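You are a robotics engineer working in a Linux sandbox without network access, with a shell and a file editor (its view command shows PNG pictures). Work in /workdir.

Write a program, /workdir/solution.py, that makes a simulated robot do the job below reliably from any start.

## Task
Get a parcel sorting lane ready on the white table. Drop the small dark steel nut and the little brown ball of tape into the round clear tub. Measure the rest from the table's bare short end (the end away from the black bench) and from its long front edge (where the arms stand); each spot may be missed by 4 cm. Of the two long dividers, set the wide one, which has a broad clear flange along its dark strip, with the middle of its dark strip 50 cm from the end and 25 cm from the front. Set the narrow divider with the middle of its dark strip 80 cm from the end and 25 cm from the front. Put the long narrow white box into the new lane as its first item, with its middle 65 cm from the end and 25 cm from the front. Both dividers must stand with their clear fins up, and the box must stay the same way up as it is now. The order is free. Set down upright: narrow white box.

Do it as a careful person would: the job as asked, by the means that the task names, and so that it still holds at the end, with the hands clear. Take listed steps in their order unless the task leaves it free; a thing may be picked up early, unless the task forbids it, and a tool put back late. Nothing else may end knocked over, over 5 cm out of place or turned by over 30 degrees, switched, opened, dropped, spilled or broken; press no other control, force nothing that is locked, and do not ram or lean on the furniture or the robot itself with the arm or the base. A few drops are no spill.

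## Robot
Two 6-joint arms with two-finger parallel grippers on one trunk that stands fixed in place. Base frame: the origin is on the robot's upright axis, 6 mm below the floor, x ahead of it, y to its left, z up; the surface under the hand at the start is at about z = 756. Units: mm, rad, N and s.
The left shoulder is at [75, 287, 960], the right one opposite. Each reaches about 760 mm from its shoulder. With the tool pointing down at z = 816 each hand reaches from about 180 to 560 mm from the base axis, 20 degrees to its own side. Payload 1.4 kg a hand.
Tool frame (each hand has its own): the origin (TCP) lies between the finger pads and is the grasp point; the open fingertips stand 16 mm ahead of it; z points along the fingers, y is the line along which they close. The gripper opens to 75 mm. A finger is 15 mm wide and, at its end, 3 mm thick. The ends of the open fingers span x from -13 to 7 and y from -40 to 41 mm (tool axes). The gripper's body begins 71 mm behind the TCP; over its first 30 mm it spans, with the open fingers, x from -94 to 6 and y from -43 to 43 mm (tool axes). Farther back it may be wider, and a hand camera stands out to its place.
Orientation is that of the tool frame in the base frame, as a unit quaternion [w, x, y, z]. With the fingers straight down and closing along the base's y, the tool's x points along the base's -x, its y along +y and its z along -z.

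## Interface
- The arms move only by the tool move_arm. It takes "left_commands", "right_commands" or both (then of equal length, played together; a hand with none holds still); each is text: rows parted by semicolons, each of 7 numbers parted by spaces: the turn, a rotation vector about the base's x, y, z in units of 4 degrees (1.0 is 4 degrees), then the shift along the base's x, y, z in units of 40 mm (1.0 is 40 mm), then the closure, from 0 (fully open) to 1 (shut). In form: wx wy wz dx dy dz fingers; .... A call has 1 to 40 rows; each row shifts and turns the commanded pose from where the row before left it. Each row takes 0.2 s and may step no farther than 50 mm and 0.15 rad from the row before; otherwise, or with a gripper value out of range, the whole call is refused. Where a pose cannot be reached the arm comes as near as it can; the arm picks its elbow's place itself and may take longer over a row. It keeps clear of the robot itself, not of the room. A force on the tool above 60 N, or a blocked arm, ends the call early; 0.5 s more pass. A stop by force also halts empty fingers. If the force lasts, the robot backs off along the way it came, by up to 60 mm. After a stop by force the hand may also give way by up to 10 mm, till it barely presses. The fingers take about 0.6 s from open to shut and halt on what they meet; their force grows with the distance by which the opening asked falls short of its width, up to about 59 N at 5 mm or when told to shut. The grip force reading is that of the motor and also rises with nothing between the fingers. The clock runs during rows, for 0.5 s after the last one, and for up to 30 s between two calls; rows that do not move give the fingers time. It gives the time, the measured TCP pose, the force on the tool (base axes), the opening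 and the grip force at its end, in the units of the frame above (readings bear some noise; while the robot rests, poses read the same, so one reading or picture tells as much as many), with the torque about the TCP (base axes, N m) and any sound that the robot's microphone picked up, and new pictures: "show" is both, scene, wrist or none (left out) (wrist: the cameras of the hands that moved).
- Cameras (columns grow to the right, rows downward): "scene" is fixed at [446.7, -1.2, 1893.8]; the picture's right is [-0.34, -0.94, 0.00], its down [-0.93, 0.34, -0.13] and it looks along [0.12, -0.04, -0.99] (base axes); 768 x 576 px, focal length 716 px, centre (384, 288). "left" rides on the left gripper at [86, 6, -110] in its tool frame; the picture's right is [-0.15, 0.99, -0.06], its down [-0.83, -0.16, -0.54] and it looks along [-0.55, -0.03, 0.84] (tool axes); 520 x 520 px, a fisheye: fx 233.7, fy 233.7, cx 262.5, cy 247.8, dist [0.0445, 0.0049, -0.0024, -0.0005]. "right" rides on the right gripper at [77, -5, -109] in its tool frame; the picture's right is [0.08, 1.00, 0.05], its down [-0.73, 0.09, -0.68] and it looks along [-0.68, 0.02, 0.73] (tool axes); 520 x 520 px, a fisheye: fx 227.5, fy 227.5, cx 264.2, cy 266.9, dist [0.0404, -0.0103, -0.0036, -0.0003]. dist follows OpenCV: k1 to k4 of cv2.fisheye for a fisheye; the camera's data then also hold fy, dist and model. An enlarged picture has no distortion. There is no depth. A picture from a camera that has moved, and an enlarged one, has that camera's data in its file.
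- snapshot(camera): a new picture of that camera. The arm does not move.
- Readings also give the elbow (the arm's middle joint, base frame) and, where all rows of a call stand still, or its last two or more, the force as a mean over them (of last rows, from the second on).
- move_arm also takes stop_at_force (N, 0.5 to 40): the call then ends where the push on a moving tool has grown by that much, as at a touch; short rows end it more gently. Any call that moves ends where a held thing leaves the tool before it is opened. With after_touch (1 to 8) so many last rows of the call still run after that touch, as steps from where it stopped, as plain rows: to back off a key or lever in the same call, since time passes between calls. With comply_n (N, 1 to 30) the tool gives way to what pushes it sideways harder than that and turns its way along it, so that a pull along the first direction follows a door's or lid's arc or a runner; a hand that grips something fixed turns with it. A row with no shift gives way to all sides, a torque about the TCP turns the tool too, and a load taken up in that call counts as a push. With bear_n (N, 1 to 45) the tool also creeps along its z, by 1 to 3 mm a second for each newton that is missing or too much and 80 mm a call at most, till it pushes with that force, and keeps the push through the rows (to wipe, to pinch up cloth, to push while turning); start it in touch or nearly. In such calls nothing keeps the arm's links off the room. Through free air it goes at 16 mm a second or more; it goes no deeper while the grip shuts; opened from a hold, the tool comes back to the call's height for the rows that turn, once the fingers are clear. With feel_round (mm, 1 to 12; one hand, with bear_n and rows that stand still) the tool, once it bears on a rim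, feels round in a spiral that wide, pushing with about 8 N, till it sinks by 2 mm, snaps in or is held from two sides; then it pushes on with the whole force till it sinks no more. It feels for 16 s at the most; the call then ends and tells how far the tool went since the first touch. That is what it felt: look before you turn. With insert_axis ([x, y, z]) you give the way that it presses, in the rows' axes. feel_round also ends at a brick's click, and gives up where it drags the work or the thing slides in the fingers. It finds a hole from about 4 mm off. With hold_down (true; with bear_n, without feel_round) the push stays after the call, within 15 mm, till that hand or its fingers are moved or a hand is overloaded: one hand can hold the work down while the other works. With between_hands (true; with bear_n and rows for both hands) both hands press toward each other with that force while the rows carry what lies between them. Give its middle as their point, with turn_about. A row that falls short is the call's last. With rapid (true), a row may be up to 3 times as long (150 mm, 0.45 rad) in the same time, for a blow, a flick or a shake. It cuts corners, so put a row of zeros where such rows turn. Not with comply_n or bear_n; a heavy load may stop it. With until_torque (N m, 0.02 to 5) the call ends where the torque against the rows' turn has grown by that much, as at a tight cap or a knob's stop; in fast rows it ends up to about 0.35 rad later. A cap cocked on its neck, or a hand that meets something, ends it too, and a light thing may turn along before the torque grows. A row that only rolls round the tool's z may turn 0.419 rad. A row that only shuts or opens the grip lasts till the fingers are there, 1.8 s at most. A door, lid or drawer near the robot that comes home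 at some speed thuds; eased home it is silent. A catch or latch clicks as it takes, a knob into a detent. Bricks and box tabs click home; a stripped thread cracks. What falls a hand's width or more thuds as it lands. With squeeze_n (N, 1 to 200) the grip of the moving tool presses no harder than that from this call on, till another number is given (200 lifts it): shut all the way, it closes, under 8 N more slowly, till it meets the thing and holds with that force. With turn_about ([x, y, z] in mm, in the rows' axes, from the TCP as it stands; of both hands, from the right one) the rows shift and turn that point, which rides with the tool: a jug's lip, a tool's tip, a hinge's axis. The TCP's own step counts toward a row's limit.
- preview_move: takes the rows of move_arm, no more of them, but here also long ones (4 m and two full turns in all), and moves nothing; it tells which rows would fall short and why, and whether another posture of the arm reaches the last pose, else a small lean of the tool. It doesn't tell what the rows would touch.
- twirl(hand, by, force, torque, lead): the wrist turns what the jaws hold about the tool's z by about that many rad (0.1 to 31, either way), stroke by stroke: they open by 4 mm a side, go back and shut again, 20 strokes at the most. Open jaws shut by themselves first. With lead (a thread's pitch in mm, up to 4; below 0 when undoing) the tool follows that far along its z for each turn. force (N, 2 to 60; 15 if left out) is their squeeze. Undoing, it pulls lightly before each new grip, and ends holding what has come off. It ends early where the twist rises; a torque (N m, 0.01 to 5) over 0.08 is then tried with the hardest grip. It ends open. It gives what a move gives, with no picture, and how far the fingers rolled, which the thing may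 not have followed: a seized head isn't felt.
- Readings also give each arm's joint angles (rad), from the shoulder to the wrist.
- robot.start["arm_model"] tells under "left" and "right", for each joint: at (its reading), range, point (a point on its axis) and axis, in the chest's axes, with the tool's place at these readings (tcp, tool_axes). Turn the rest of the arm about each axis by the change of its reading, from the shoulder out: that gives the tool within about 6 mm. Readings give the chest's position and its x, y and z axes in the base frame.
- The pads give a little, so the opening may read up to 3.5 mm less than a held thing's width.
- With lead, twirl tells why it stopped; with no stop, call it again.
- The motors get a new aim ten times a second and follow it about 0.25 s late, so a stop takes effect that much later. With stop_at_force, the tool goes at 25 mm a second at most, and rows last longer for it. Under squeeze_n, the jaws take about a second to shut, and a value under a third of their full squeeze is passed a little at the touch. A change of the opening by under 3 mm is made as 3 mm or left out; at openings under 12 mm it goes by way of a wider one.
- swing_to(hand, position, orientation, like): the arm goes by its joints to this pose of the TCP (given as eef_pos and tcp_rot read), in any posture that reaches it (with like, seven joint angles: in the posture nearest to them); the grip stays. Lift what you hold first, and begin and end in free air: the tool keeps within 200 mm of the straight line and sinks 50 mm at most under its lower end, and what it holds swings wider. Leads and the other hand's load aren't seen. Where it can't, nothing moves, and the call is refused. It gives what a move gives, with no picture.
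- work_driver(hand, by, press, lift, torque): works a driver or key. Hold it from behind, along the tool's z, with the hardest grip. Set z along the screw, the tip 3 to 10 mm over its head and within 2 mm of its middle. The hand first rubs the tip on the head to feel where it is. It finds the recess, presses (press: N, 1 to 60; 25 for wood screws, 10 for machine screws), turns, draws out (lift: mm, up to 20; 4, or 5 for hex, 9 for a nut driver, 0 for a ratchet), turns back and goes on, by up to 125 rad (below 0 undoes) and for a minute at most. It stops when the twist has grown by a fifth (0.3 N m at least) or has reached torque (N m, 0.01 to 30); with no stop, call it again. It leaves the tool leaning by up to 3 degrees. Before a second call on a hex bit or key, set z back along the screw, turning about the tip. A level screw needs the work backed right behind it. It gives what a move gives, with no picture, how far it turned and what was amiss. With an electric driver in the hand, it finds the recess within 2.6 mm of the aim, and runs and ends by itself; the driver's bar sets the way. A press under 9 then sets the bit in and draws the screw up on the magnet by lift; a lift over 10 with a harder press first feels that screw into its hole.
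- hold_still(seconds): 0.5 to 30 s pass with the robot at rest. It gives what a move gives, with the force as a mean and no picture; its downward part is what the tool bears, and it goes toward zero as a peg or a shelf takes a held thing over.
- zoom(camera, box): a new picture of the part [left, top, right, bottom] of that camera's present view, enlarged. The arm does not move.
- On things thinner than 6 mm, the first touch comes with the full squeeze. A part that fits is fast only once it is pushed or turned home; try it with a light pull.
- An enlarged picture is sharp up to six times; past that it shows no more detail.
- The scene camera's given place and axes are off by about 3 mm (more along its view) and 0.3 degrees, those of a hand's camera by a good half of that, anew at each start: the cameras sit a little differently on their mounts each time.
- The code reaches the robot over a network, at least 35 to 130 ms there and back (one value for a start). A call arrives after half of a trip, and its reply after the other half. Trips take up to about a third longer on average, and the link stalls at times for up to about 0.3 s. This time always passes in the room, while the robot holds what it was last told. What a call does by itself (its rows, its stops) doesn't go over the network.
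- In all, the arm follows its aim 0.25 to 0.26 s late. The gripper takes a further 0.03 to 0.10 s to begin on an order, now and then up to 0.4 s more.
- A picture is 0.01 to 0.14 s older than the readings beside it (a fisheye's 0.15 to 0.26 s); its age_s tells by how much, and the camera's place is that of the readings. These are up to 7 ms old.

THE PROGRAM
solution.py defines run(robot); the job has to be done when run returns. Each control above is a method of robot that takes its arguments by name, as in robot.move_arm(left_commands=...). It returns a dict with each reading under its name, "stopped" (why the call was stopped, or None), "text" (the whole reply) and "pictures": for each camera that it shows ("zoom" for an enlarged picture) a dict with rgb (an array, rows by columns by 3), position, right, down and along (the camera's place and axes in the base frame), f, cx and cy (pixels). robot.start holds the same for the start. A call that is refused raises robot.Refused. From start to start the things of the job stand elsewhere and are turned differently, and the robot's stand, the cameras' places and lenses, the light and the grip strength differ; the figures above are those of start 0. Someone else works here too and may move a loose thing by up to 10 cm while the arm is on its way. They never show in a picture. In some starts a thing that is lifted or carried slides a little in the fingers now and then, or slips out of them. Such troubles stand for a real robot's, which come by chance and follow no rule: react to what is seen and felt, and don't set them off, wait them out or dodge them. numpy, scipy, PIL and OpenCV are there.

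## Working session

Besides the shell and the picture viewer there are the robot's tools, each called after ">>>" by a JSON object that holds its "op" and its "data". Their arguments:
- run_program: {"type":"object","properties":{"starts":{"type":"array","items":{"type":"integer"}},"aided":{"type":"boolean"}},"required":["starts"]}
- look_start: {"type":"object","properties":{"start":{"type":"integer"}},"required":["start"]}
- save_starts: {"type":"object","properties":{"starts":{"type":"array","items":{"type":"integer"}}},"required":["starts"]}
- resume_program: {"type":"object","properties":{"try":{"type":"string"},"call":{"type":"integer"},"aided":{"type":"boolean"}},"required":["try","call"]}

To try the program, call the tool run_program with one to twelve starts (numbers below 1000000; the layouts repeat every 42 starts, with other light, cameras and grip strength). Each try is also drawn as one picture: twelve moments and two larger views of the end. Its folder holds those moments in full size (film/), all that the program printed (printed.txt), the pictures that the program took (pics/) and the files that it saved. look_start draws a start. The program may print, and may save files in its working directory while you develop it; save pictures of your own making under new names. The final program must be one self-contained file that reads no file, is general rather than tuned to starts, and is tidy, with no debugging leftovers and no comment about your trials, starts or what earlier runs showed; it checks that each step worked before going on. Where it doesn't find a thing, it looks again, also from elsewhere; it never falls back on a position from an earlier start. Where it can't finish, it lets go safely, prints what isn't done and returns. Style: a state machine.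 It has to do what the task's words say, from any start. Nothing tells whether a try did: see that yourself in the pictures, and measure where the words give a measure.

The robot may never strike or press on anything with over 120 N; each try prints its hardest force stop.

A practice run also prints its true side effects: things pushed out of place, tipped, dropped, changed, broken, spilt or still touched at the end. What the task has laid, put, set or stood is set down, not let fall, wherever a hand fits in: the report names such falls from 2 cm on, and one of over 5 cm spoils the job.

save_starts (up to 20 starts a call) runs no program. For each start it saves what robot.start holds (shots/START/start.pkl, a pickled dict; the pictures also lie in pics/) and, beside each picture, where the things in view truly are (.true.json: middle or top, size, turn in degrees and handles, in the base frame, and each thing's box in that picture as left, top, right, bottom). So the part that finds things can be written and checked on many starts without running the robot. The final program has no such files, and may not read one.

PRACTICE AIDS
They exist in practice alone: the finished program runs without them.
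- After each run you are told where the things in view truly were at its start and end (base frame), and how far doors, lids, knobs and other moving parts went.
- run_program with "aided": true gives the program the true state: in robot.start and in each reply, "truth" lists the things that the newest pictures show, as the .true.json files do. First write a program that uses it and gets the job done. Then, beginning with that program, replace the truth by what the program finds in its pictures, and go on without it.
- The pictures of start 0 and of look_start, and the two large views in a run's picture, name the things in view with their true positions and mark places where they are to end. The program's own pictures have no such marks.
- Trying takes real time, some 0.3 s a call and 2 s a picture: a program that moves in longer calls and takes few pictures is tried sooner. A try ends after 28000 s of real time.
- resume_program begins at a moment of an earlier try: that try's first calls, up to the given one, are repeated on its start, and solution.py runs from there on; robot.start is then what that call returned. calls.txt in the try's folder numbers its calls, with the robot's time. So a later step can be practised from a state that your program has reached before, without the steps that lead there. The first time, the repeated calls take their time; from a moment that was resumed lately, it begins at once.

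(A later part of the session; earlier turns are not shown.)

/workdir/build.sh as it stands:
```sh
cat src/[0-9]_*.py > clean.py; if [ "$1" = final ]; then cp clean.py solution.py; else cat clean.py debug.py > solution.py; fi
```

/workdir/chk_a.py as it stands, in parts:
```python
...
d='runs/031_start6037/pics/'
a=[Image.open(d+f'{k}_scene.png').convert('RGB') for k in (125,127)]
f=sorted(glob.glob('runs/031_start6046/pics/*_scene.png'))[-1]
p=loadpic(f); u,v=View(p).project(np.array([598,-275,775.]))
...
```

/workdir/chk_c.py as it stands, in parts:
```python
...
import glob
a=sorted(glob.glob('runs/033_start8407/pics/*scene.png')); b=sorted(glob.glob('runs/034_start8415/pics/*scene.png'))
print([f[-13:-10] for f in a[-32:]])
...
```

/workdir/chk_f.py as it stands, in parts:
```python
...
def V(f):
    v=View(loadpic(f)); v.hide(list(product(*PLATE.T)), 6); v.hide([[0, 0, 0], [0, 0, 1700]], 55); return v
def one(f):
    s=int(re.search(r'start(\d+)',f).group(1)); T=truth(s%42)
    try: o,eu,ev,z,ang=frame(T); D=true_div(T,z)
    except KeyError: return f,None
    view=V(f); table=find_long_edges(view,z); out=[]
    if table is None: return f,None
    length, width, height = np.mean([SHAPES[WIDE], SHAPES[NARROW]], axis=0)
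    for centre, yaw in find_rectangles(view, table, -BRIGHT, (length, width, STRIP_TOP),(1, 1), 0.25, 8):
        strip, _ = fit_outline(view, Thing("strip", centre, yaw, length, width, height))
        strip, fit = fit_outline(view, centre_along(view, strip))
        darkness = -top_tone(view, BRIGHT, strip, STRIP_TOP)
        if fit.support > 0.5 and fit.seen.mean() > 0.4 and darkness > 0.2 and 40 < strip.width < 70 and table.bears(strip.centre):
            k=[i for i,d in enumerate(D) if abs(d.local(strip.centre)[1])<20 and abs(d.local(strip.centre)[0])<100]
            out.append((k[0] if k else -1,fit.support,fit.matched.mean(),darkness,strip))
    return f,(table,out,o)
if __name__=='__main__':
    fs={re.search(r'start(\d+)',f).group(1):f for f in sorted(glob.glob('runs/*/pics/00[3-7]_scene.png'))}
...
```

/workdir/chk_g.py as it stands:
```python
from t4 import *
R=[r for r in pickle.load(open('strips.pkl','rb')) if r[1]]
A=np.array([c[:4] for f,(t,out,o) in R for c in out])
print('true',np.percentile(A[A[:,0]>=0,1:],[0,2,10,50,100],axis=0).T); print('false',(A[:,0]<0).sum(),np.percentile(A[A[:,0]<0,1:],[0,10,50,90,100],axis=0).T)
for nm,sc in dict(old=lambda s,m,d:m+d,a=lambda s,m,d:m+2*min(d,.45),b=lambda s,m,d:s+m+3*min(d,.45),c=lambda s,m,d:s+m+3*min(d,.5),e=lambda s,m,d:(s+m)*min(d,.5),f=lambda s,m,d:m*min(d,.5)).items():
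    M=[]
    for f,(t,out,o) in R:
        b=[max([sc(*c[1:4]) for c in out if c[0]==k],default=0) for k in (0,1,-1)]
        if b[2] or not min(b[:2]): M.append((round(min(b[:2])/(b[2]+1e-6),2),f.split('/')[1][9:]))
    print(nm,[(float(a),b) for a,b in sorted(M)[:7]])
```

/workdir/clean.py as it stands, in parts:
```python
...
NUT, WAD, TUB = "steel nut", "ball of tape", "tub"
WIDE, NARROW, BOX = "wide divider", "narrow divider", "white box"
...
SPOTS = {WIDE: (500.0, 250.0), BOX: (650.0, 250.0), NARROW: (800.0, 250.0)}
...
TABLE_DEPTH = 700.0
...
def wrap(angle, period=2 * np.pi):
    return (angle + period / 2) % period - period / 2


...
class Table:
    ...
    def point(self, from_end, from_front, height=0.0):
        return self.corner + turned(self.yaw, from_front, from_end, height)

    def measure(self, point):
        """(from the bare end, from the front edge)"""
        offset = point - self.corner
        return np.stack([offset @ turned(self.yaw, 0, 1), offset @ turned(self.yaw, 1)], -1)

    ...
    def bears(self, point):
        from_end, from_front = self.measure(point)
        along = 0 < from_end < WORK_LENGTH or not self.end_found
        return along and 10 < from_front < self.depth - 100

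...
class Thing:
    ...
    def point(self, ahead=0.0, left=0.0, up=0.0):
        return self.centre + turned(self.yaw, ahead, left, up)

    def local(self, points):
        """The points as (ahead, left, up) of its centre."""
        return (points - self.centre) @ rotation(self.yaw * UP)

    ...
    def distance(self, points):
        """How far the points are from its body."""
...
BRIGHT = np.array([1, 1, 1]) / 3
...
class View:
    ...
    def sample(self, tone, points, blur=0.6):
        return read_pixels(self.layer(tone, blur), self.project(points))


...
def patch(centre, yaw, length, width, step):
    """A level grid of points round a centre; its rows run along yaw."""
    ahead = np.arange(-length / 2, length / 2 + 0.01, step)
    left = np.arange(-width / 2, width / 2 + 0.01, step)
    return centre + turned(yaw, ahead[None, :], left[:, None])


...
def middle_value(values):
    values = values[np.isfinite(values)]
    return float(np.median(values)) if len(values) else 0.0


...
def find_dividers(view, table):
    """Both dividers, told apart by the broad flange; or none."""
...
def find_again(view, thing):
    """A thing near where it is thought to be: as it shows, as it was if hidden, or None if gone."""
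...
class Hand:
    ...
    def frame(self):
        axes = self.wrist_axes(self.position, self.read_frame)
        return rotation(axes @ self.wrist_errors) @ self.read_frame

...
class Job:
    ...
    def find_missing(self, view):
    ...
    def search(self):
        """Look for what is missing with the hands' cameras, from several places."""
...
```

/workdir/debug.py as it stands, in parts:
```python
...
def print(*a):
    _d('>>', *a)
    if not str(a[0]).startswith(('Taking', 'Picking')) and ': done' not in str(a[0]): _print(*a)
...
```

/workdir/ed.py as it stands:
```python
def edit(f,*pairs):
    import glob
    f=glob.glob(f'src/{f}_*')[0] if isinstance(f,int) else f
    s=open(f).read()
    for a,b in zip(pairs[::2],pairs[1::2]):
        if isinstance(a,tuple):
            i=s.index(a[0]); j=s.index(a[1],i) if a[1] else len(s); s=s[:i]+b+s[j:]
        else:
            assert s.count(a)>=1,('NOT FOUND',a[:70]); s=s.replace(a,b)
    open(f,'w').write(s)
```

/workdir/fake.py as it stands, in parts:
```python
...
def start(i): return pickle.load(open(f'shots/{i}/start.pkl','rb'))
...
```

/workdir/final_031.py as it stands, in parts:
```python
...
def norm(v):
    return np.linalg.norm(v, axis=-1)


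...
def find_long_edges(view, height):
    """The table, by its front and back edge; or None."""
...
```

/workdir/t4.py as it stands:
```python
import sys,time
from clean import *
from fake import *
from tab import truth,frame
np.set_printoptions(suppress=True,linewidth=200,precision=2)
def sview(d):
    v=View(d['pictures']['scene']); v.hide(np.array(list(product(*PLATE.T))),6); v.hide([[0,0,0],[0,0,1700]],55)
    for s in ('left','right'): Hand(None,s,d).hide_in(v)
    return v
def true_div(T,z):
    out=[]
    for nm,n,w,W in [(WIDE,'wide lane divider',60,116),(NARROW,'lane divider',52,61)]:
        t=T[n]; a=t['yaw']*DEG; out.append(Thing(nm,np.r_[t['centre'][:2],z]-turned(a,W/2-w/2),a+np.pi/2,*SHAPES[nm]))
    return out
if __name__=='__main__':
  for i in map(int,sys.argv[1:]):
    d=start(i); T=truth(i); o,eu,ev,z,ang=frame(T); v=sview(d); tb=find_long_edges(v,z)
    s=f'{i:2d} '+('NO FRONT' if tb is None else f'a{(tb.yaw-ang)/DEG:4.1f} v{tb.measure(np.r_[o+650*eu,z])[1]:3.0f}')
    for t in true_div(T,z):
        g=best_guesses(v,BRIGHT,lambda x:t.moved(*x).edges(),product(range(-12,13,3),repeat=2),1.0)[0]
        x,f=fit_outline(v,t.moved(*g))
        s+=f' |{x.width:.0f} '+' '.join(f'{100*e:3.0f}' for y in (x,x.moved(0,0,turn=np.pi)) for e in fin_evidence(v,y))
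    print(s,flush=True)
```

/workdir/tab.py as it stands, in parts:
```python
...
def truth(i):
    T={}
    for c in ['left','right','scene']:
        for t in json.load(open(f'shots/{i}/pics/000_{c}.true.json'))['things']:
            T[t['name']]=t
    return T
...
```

View /tmp/pair.png

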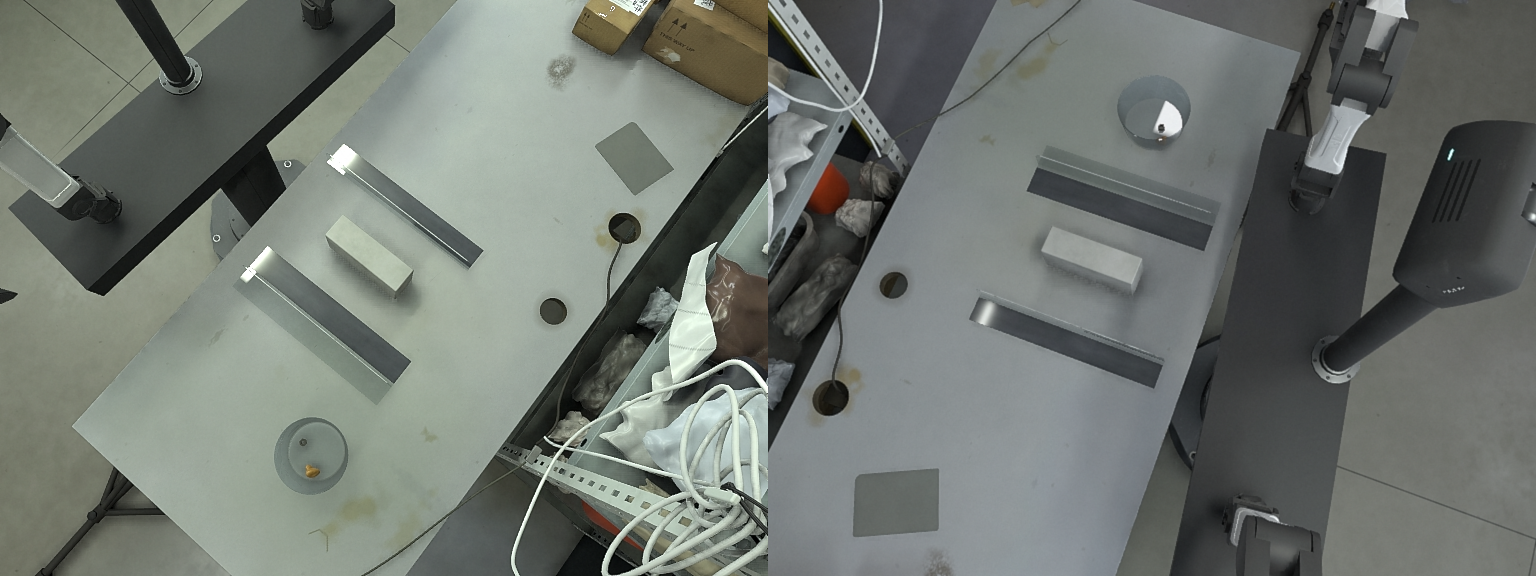

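```bash
cd /workdir && sed -i 's/dict(old=.*).items/dict(f4=lambda s,m,d:m*min(d,.4),f45=lambda s,m,d:m*min(d,.45),f35=lambda s,m,d:m*min(d,.35)).items/' chk_g.py && python chk_g.py | tail -3; cat > chk_h.py <<'E'
from chk_f import *
d='runs/033_start8407/pics/'
o,eu,ev,z,ang=frame(truth(7)); z=743.; tb=Table(np.r_[o,z],ang)
ims=[]
for k in (243,274,304,334,367,396,424,455,482,510):
    v=V(d+f'{k}_scene.png')
    ds=find_dividers(v,tb)
    if not ds: print(k,None); continue
    n=ds[1]; m=tb.measure(n.centre)
    r=[find_again(v,replace(n,centre=tb.point(m[0],x))) for x in (220,235,250,265,280)]
    print(k,m.round(),[None if x is None else round(tb.measure(x.centre)[1]) for x in r])
    val=v.sample(BRIGHT,patch(tb.point(m[0],250),n.yaw if abs(wrap(n.yaw-ang))<1 else n.yaw+np.pi,600,80,1.))
    im=np.dstack([(np.exp(np.nan_to_num(val))-8).clip(0,255)]*3); im[:12,[101,499]]=[255,0,0]; ims.append(im)
Image.fromarray(np.vstack(ims).astype(np.uint8)).save('/tmp/pair.png')
E
python chk_h.py
```

```text
f4 [(1.19, '37'), (1.32, '85'), (1.36, '61'), (1.39, '211'), (1.4, '231'), (1.41, '6025'), (1.42, '1')]
f45 [(1.19, '37'), (1.26, '1'), (1.32, '85'), (1.36, '61'), (1.39, '211'), (1.4, '231'), (1.41, '6025')]
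f35 [(1.19, '37'), (1.31, '36003'), (1.32, '85'), (1.36, '61'), (1.39, '211'), (1.4, '231'), (1.41, '6025')]
243 [876. 357.] [357, 357, 357, 357, 357]
274 [876. 357.] [357, 357, 357, 357, 357]
304 [796. 249.] [249, 249, 270, 269, 269]
334 [799. 227.] [227, 237, 270, 270, 270]
367 [796. 203.] [203, 203, 203, 203, 203]
396 [795. 249.] [248, 249, 270, 270, 270]
424 [797. 225.] [225, 236, 269, 269, 269]
455 [797. 202.] [202, 202, 202, 202, 202]
482 [796. 249.] [249, 249, 270, 270, 270]
510 [797. 227.] [227, 237, 269, 269, 269]
```

View /tmp/pair.png

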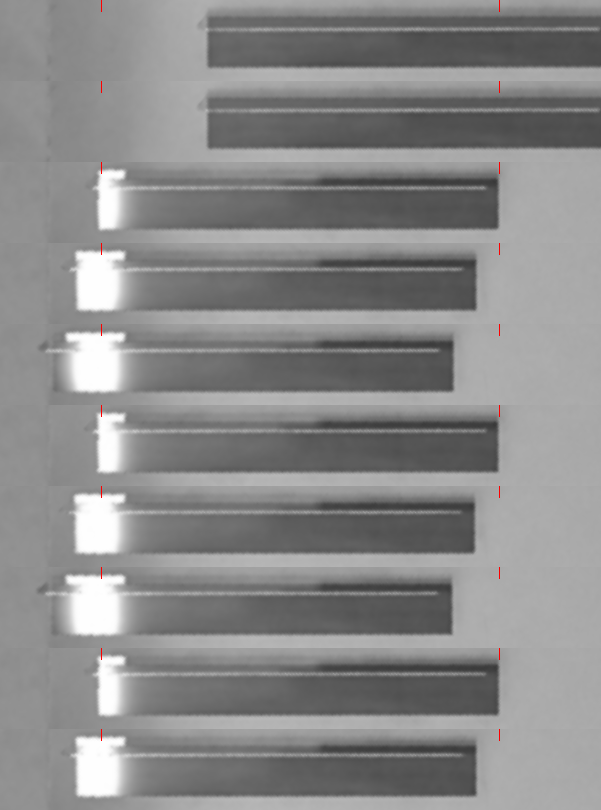

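```bash
cd /workdir && cp clean.py clean_old.py && cat > e1.py <<'E'
from ed import edit
edit(2,
'''    contrast = abs(np.diff(values)).min(1)
''',
'''    glare = values[:, 1] - np.maximum(values.min(1), middle_value(values.max(1))) - 0.05
    contrast = np.maximum(abs(np.diff(values)).min(1), glare)
''',
'''            strips.append((fit.matched.mean() + darkness, strip))''',
'''            strips.append((fit.matched.mean() * min(darkness, 0.4), strip))''')
E
grep -l "def centre_along" src/*; grep -l "def find_bare_end" src/*; python e1.py; sh build.sh final
cat > chk_i.py <<'E'
from chk_f import *
import clean_old, clean
def last(f):
    s=int(re.search(r'start(\d+)',f).group(1)); o,eu,ev,z,ang=frame(truth(s%42)); tb=Table(np.r_[o,z],ang,end_found=True)
    v=V(f); out=[]
    for n in find_dividers(v,tb):
        r=[[M.find_again(v,replace(n,centre=n.point(x))) for x in (-30,-15,0,15,30)] for M in (clean_old,clean)]
        out.append((n.name[0],[int(x) for x in (tb.measure(n.centre)-SPOTS[n.name]).round()],[[99 if x is None else round(n.local(x.centre)[0]) for x in y] for y in r]))
    return f,out
if __name__=='__main__':
    fs=[sorted(glob.glob(d+'/pics/*_scene.png'))[-1] for d in sorted(glob.glob('runs/0[123]*_start*'))]
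    R=Pool(2).map(last,fs); print(len(R))
    for f,out in R:
        if len(out)<2: print(f,'none')
        for n,m,r in out:
            if np.abs(r).max()>6: print(f[5:-10],n,m,*r)
E
OMP_NUM_THREADS=1 timeout 575 python chk_i.py
```

```text
src/2_vision.py
src/2_vision.pyTraceback (most recent call last):
  File "/workdir/chk_i.py", line 11, in <module>
    fs=[sorted(glob.glob(d+'/pics/*_scene.png'))[-1] for d in sorted(glob.glob('runs/0[123]*_start*'))]
        ~~~~~~~~~~~~~~~~~~~~~~~~~~~~~~~~~~~~~~~~^^^^
IndexError: list index out of range
```

```bash
cd /workdir && sed -i "s#for d in sorted(glob.glob('runs/0\[123\]\*_start\*'))\]#for d in sorted(glob.glob('runs/0[123]*_start*')) if glob.glob(d+'/pics/*_scene.png')]#" chk_i.py && OMP_NUM_THREADS=1 timeout 575 python chk_i.py
```

```text
199
010_start1/pics/204 n [-7, 2] [99, 0, 0, 0, 0] [99, 0, 0, 0, 0]
010_start28/pics/289 n [15, 6] [0, 0, 0, 0, 8] [0, 0, 0, 0, 8]
011_start2/pics/005 w [319, -86] [-17, -1, 0, 0, 0] [-17, -1, 0, 0, 0]
011_start3/pics/005 n [82, 40] [0, 0, 14, 14, 14] [0, 0, 0, 0, 0]
011_start4/pics/005 w [313, 118] [0, 0, 0, 0, 39] [0, 0, 0, 0, 39]
011_start9/pics/005 w [306, -69] [-23, 0, 0, 0, 0] [-23, 0, 0, 0, 0]
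011_start9/pics/005 n [73, -69] [-13, 0, 0, 0, 0] [-13, 0, 0, 0, 0]
012_start2/pics/240 n [13, 2] [-18, 0, 0, 0, 0] [-18, 0, 0, 0, 0]
012_start3/pics/287 w [16, 19] [-22, 0, 0, 0, 0] [-22, 0, 0, 0, 0]
012_start4/pics/254 n [2, 3] [-18, 0, 0, 0, 0] [-18, 0, 0, 0, 0]
012_start9/pics/261 n [-1, -6] [-18, 0, 0, 0, 0] [-18, 0, 0, 0, 0]
013_start14/pics/194 n [-3, -9] [99, 0, 0, 0, 0] [99, 0, 0, 0, 0]
014_start24/pics/241 n [-3, -2] [0, 0, 0, 0, 47] [0, 0, 0, 0, 0]
014_start29/pics/163 n [-6, 1] [-18, 0, 0, 0, 0] [-18, 0, 0, 0, 0]
015_start29/pics/242 n [-3, 0] [-18, 0, 0, 0, 0] [-18, 0, 0, 0, 0]
015_start33/pics/267 n [11, 4] [99, 0, 0, 0, 0] [99, 0, 0, 0, 0]
015_start35/pics/210 n [-8, -2] [99, -11, 0, 0, 0] [99, -11, 0, 0, 0]
015_start38/pics/234 n [-2, -2] [99, 0, 0, 0, 0] [99, 0, 0, 0, 0]
016_start65/pics/355 w [291, 8] [-18, 1, 0, 1, 0] [-18, 1, 0, 1, 0]
016_start70/pics/268 w [2, -11] [-18, 0, 0, 0, 0] [-18, 0, 0, 0, 0]
016_start73/pics/249 n [-4, -11] [99, 0, 0, 0, 0] [99, 0, 0, 0, 0]
016_start82/pics/303 n [11, 6] [-19, 0, 0, 0, 0] [-19, 0, 0, 0, 0]
016_start85/pics/233 n [13, -5] [-15, 0, 0, 0, 0] [-15, 0, 0, 0, 0]
016_start91/pics/273 w [10, -10] [-12, 0, 0, 0, 0] [-12, 0, 0, 0, 0]
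019_start111/pics/406 n [6, -4] [0, 1, 1, 1, 7] [0, 1, 1, 1, 7]
019_start118/pics/251 n [5, -8] [0, 1, 1, 1, 16] [0, 1, 1, 1, 16]
019_start131/pics/214 n [4, 2] [-18, 0, 0, 0, 0] [-18, 0, 0, 0, 0]
020_start129/pics/271 n [1, -5] [-13, 0, 0, 0, 0] [-13, 0, 0, 0, 0]
020_start133/pics/228 w [7, -3] [-18, 0, 0, 0, 0] [-18, 0, 0, 0, 0]
021_start129/pics/265 n [-3, 3] [-18, 0, 0, 0, 0] [-18, 0, 0, 0, 0]
021_start133/pics/253 w [8, -5] [-18, 0, 0, 0, 0] [-18, 0, 0, 0, 0]
022_start210/pics/241 n [4, -4] [0, 0, 17, 17, 17] [0, 0, 0, 0, 0]
022_start212/pics/245 n [-5, 2] [-12, 0, 0, 0, 0] [-12, 0, 0, 0, 0]
022_start219/pics/217 n [-1, 4] [-15, 0, 0, 0, 0] [-15, 0, 0, 0, 0]
022_start221/pics/229 n [2, -4] [-18, 1, 1, 1, 1] [-18, 1, 1, 1, 1]
023_start222/pics/246 w [11, -7] [-37, 0, 0, 0, 0] [-37, 0, 0, 0, 0]
024_start234/pics/238 n [-6, -4] [0, 0, 0, 24, 24] [0, 0, 0, 0, 0]
024_start240/pics/238 n [9, 2] [-18, 0, 0, 0, 0] [-18, 0, 0, 0, 0]
025_start244/pics/268 w [8, 1] [-22, 0, 0, 0, 0] [-22, 0, 0, 0, 0]
026_start246/pics/235 n [19, -3] [-18, 0, 0, 0, 0] [-18, 0, 0, 0, 0]
026_start251/pics/278 n [-14, -3] [-12, 0, 0, 0, 0] [-12, 0, 0, 0, 0]
026_start345/pics/202 n [12, -7] [-18, 0, 0, 0, 0] [-18, 0, 0, 0, 0]
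027_start5007/pics/211 n [8, -11] [-17, 0, 0, 0, 0] [-17, 0, 0, 0, 0]
027_start5022/pics/233 w [3, -4] [-18, 0, 0, 0, 0] [-18, 0, 0, 0, 0]
027_start5028/pics/222 n [4, -1] [0, 0, 0, 0, 18] [0, 0, 0, 0, 18]
027_start5034/pics/237 n [-3, 3] [-18, 0, 0, 0, 0] [-18, 0, 0, 0, 0]
028_start84007/pics/222 w [7, -3] [-18, 0, 0, 0, 0] [-18, 0, 0, 0, 0]
028_start90311/pics/287 n [-1, -6] [-19, 0, 0, 0, 0] [-19, 0, 0, 0, 0]
029_start385/pics/235 n [-5, 0] [-26, 0, 0, 0, 0] [-26, 0, 0, 0, 0]
029_start84007/pics/250 w [6, -5] [-18, 0, 0, 0, 0] [-18, 0, 0, 0, 0]
030_start385/pics/250 n [-1, 0] [-18, 0, 0, 0, 0] [-18, 0, 0, 0, 0]
030_start409/pics/320 n [-16, -13] [-18, 0, 0, 0, 0] [-18, 0, 0, 0, 0]
030_start84007/pics/269 w [4, -7] [-18, 0, 0, 0, 0] [-18, 0, 0, 0, 0]
031_start16001/pics/257 n [-1, -19] [99, 0, 0, 0, 0] [99, 0, 0, 0, 0]
031_start36003/pics/211 n [7, -1] [-14, 0, 0, 0, 0] [-14, 0, 0, 0, 0]
031_start56005/pics/279 n [12, 3] [-10, 2, 2, 2, 1] [-10, 2, 2, 2, 1]
031_start6038/pics/290 w [14, -6] [0, 0, 0, 0, 31] [0, 0, 0, 0, 31]
031_start6046/pics/291 w [26, -1] [0, 0, 0, 0, 18] [0, 0, 0, 0, 18]
033_start8400/pics/211 n [-5, 2] [0, 0, 0, 8, 99] [0, 0, 0, 0, 0]
033_start8402/pics/256 n [-16, -11] [-18, 0, 1, 1, 0] [-18, 0, 1, 1, 0]
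033_start8406/pics/199 w [3, -5] [0, 0, 0, 0, 18] [0, 0, 0, 0, 18]
033_start8407/pics/510 n [-3, -23] [0, 0, 0, 11, 43] [0, 0, 0, 0, 0]
033_start8409/pics/146 w [313, -70] [-22, -3, 10, 10, 10] [-22, -3, 10, 10, 10]
033_start8409/pics/146 n [80, -60] [-30, 0, 0, 0, 0] [-30, 0, 0, 0, 0]
034_start8420/pics/243 n [-9, -15] [0, 0, 19, 19, 19] [0, 0, 0, 0, 0]
```

```bash
cd /workdir && cp clean.py clean_old.py && cat > e1.py <<'E'
from ed import edit
edit(2,
'''120 if thing.name == BOX and hidden_part < 0.1 else 12''','''120 if thing.name != TUB and hidden_part < 0.1 else 12''',
'''def find_bare_end(view, table, start):
    """Walk along the table from start to where its top ends; the table with its corner there."""
    step = 2.0
    along, inward = np.arange(start, start - 1000, -step), np.arange(15, TABLE_DEPTH - 100, 5.0)
    values = view.sample(BRIGHT, table.point(along[:, None], inward))
''',
'''def find_bare_end(view, table, dividers):
    """Walk from the dividers to where the table's top ends; the table with its corner there."""
    step = 2.0
    start = max(table.measure(divider.centre)[0] for divider in dividers) - 150
    along, inward = np.arange(start, start - 1300, -step), np.arange(15, TABLE_DEPTH - 100, 5.0)
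    points = table.point(along[:, None], inward)
    values = view.sample(BRIGHT, points)
    for divider in dividers:
        values[divider.distance(points) < 60] = np.nan
''')
edit(5,
'''        if dividers and not self.table.end_found:
            start = min(self.table.measure(divider.centre)[0] for divider in dividers) - 150
            self.table = find_bare_end(view, self.table, start) or self.table
''',
'''        if dividers and not self.table.end_found:
            self.table = find_bare_end(view, self.table, dividers) or self.table
            if self.table.end_found and not all(self.table.bears(d.centre) for d in dividers):
                del self.things[WIDE], self.things[NARROW]      # one was something on the floor
                return self.find_missing(view)
''')
E
python e1.py; sh build.sh final
sed -i 's/for x in (-30,-15,0,15,30)\] for M in (clean_old,clean)\]/for x in (-60,-30,0,30,60)] for M in (clean,)]/' chk_i.py
OMP_NUM_THREADS=1 timeout 575 python chk_i.py
```

```text
199
010_start1/pics/204 n [-7, 2] [99, 99, 0, 0, 0]
011_start2/pics/005 w [319, -86] [-44, -17, 0, 0, 0]
011_start9/pics/005 w [306, -69] [-54, -23, 0, 0, 0]
011_start9/pics/005 n [73, -69] [-60, -13, 0, 0, 0]
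012_start2/pics/240 n [13, 2] [-74, -18, 0, 0, 0]
012_start9/pics/261 n [-1, -6] [-48, -18, 0, 0, 0]
014_start29/pics/163 n [-6, 1] [-48, -18, 0, 0, 0]
015_start29/pics/242 n [-3, 0] [-48, -18, 0, 0, 0]
016_start65/pics/355 w [291, 8] [-48, -18, 0, 1, 0]
016_start70/pics/268 w [2, -11] [-60, -18, 0, 0, 0]
016_start73/pics/249 n [-4, -11] [99, 99, 0, 0, 0]
016_start82/pics/303 n [11, 6] [-70, -19, 0, 0, 0]
016_start85/pics/233 n [13, -5] [-43, -15, 0, 0, 0]
016_start91/pics/273 w [10, -10] [-66, -12, 0, 0, 0]
020_start133/pics/228 w [7, -3] [-71, 0, 0, 0, 0]
021_start129/pics/265 n [-3, 3] [99, -18, 0, 0, 0]
021_start133/pics/253 w [8, -5] [-65, -18, 0, 0, 0]
022_start212/pics/245 n [-5, 2] [-48, -12, 0, 0, 0]
022_start219/pics/217 n [-1, 4] [-42, -15, 0, 0, 0]
022_start221/pics/229 n [2, -4] [-48, -18, 1, 1, 1]
023_start222/pics/246 w [11, -7] [-60, -37, 0, 0, 0]
024_start240/pics/238 n [9, 2] [-48, -18, 0, 0, 0]
025_start244/pics/268 w [8, 1] [-52, -22, 0, 0, 0]
026_start246/pics/235 n [19, -3] [-48, -18, 0, 0, 0]
026_start251/pics/278 n [-14, -3] [-46, -12, 0, 0, 0]
026_start345/pics/202 n [12, -7] [-63, -18, 0, 0, 0]
027_start5007/pics/211 n [8, -11] [-45, -17, 0, 0, 0]
027_start5022/pics/233 w [3, -4] [-53, -18, 0, 0, 0]
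027_start5034/pics/237 n [-3, 3] [-46, -18, 0, 0, 0]
028_start90311/pics/287 n [-1, -6] [-64, -19, 0, 0, 0]
029_start385/pics/235 n [-5, 0] [-48, -26, 0, 0, 0]
030_start385/pics/250 n [-1, 0] [-60, -18, 0, 0, 0]
030_start409/pics/320 n [-16, -13] [-52, 0, 0, 0, 0]
031_start16001/pics/257 n [-1, -19] [-44, 99, 0, 0, 0]
031_start36003/pics/211 n [7, -1] [-49, -14, 0, 0, 0]
031_start6046/pics/291 w [26, -1] [0, 0, 0, 18, 59]
033_start8402/pics/256 n [-16, -11] [-48, -18, 1, 1, 1]
033_start8409/pics/146 w [313, -70] [-48, -22, 10, 10, 10]
033_start8409/pics/146 n [80, -60] [-60, -30, 0, 0, 0]
```

```bash
cd /workdir && cp final_031.py old031.py && cat > chk_j.py <<'E'
from chk_f import *
import old031, clean
def first(f):
    s=int(re.search(r'start(\d+)',f).group(1)); T=truth(s%42); o,eu,ev,z,ang=frame(T); D=true_div(T,z)
    v=V(f); tb=find_long_edges(v,z); out=[]
    for M in (old031,clean):
        ds=M.find_dividers(v,tb)
        if not ds: out.append(None); continue
        t=M.find_bare_end(v,tb,ds if M is clean else min(tb.measure(d.centre)[0] for d in ds)-150)
        out.append([round(norm(a.centre-b.centre)) for a,b in zip(ds,D)]+[t and round(t.measure(np.r_[o,z])[0])])
    return s,out
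if __name__=='__main__':
    fs={re.search(r'start(\d+)',f).group(1):f for f in sorted(glob.glob('runs/*/pics/00[3-7]_scene.png'))}
    R=Pool(2).map(first,fs.values()); print(len(R),'end not in view:',[sum(o[k] is None or o[k][2] is None for s,o in R) for k in (0,1)])
    for s,(a,b) in R:
        if a is None or b is None or (a[2] is None)!=(b[2] is None) or max(abs(x or 0) for x in a+b)>16: print(s,a,b)
E
OMP_NUM_THREADS=1 timeout 575 python chk_j.py
```

```text
174 end not in view: [25, 24]
2 [6, 5, -19] [6, 5, -19]
224 [13, 11, -22] [13, 11, -22]
326 [67, 60, None] [67, 60, None]
8409 [1010, 8, None] [3, 8, -5]
```

```bash
cd /workdir && cat > e1.py <<'E'
from ed import edit
edit(2,'''1), nan=1), 9)''','''1), nan=0.5), 9)''')
E
python e1.py; sh build.sh final; OMP_NUM_THREADS=1 timeout 575 python chk_i.py
```

```text
199
011_start9/pics/005 n [73, -69] [-60, 0, 0, 0, 0]
033_start8409/pics/146 n [80, -60] [-60, 0, 0, 0, 0]
```

```bash
cd /workdir && OMP_NUM_THREADS=1 timeout 575 python chk_j.py
```

```text
174 end not in view: [25, 24]
2 [6, 5, -19] [6, 5, -19]
224 [13, 11, -22] [13, 11, -22]
326 [67, 60, None] [67, 60, None]
8409 [1010, 8, None] [8, 8, -5]
```

```bash
cd /workdir && sh build.sh final && awk 'length>100' solution.py | wc -l && cp solution.py final_035.py && rm -rf src_035 && cp -r src src_035 && diff final_031.py solution.py
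```

```text
0
395,396c395,396
< def find_bare_end(view, table, start):
<     """Walk along the table from start to where its top ends; the table with its corner there."""
---
> def find_bare_end(view, table, dividers):
>     """Walk from the dividers to where the table's top ends; the table with its corner there."""
398,399c398,403
<     along, inward = np.arange(start, start - 1000, -step), np.arange(15, TABLE_DEPTH - 100, 5.0)
<     values = view.sample(BRIGHT, table.point(along[:, None], inward))
---
>     start = max(table.measure(divider.centre)[0] for divider in dividers) - 150
>     along, inward = np.arange(start, start - 1300, -step), np.arange(15, TABLE_DEPTH - 100, 5.0)
>     points = table.point(along[:, None], inward)
>     values = view.sample(BRIGHT, points)
>     for divider in dividers:
>         values[divider.distance(points) < 60] = np.nan
482,483c486,488
<     contrast = abs(np.diff(values)).min(1)
<     present = grey_closing(np.nan_to_num(np.minimum(contrast / 0.15, 1), nan=1), 9)
---
>     glare = values[:, 1] - np.maximum(values.min(1), middle_value(values.max(1))) - 0.05
>     contrast = np.maximum(abs(np.diff(values)).min(1), glare)
>     present = grey_closing(np.nan_to_num(np.minimum(contrast / 0.15, 1), nan=0.5), 9)
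499c504
<             strips.append((fit.matched.mean() + darkness, strip))
---
>             strips.append((fit.matched.mean() * min(darkness, 0.4), strip))
670c675
<     return find_along(view, thing, 120 if thing.name == BOX and hidden_part < 0.1 else 12)
---
>     return find_along(view, thing, 120 if thing.name != TUB and hidden_part < 0.1 else 12)
1342a1348
>         self.doubted = []                   # places that a thing seemed to have left
1413,1414c1419,1422
<             start = min(self.table.measure(divider.centre)[0] for divider in dividers) - 150
<             self.table = find_bare_end(view, self.table, start) or self.table
---
>             self.table = find_bare_end(view, self.table, dividers) or self.table
>             if self.table.end_found and not all(self.table.bears(d.centre) for d in dividers):
>                 del self.things[WIDE], self.things[NARROW]      # one was something on the floor
>                 return self.find_missing(view)
1501a1510,1511
>             if any(norm(thing.centre - place) < 5 for place in self.doubted):
>                 continue    # it was there after all: it shows badly with the arm so near
1504a1515
>                 self.doubted.append(thing.centre)
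1606a1618
>         self.doubted.clear()
```

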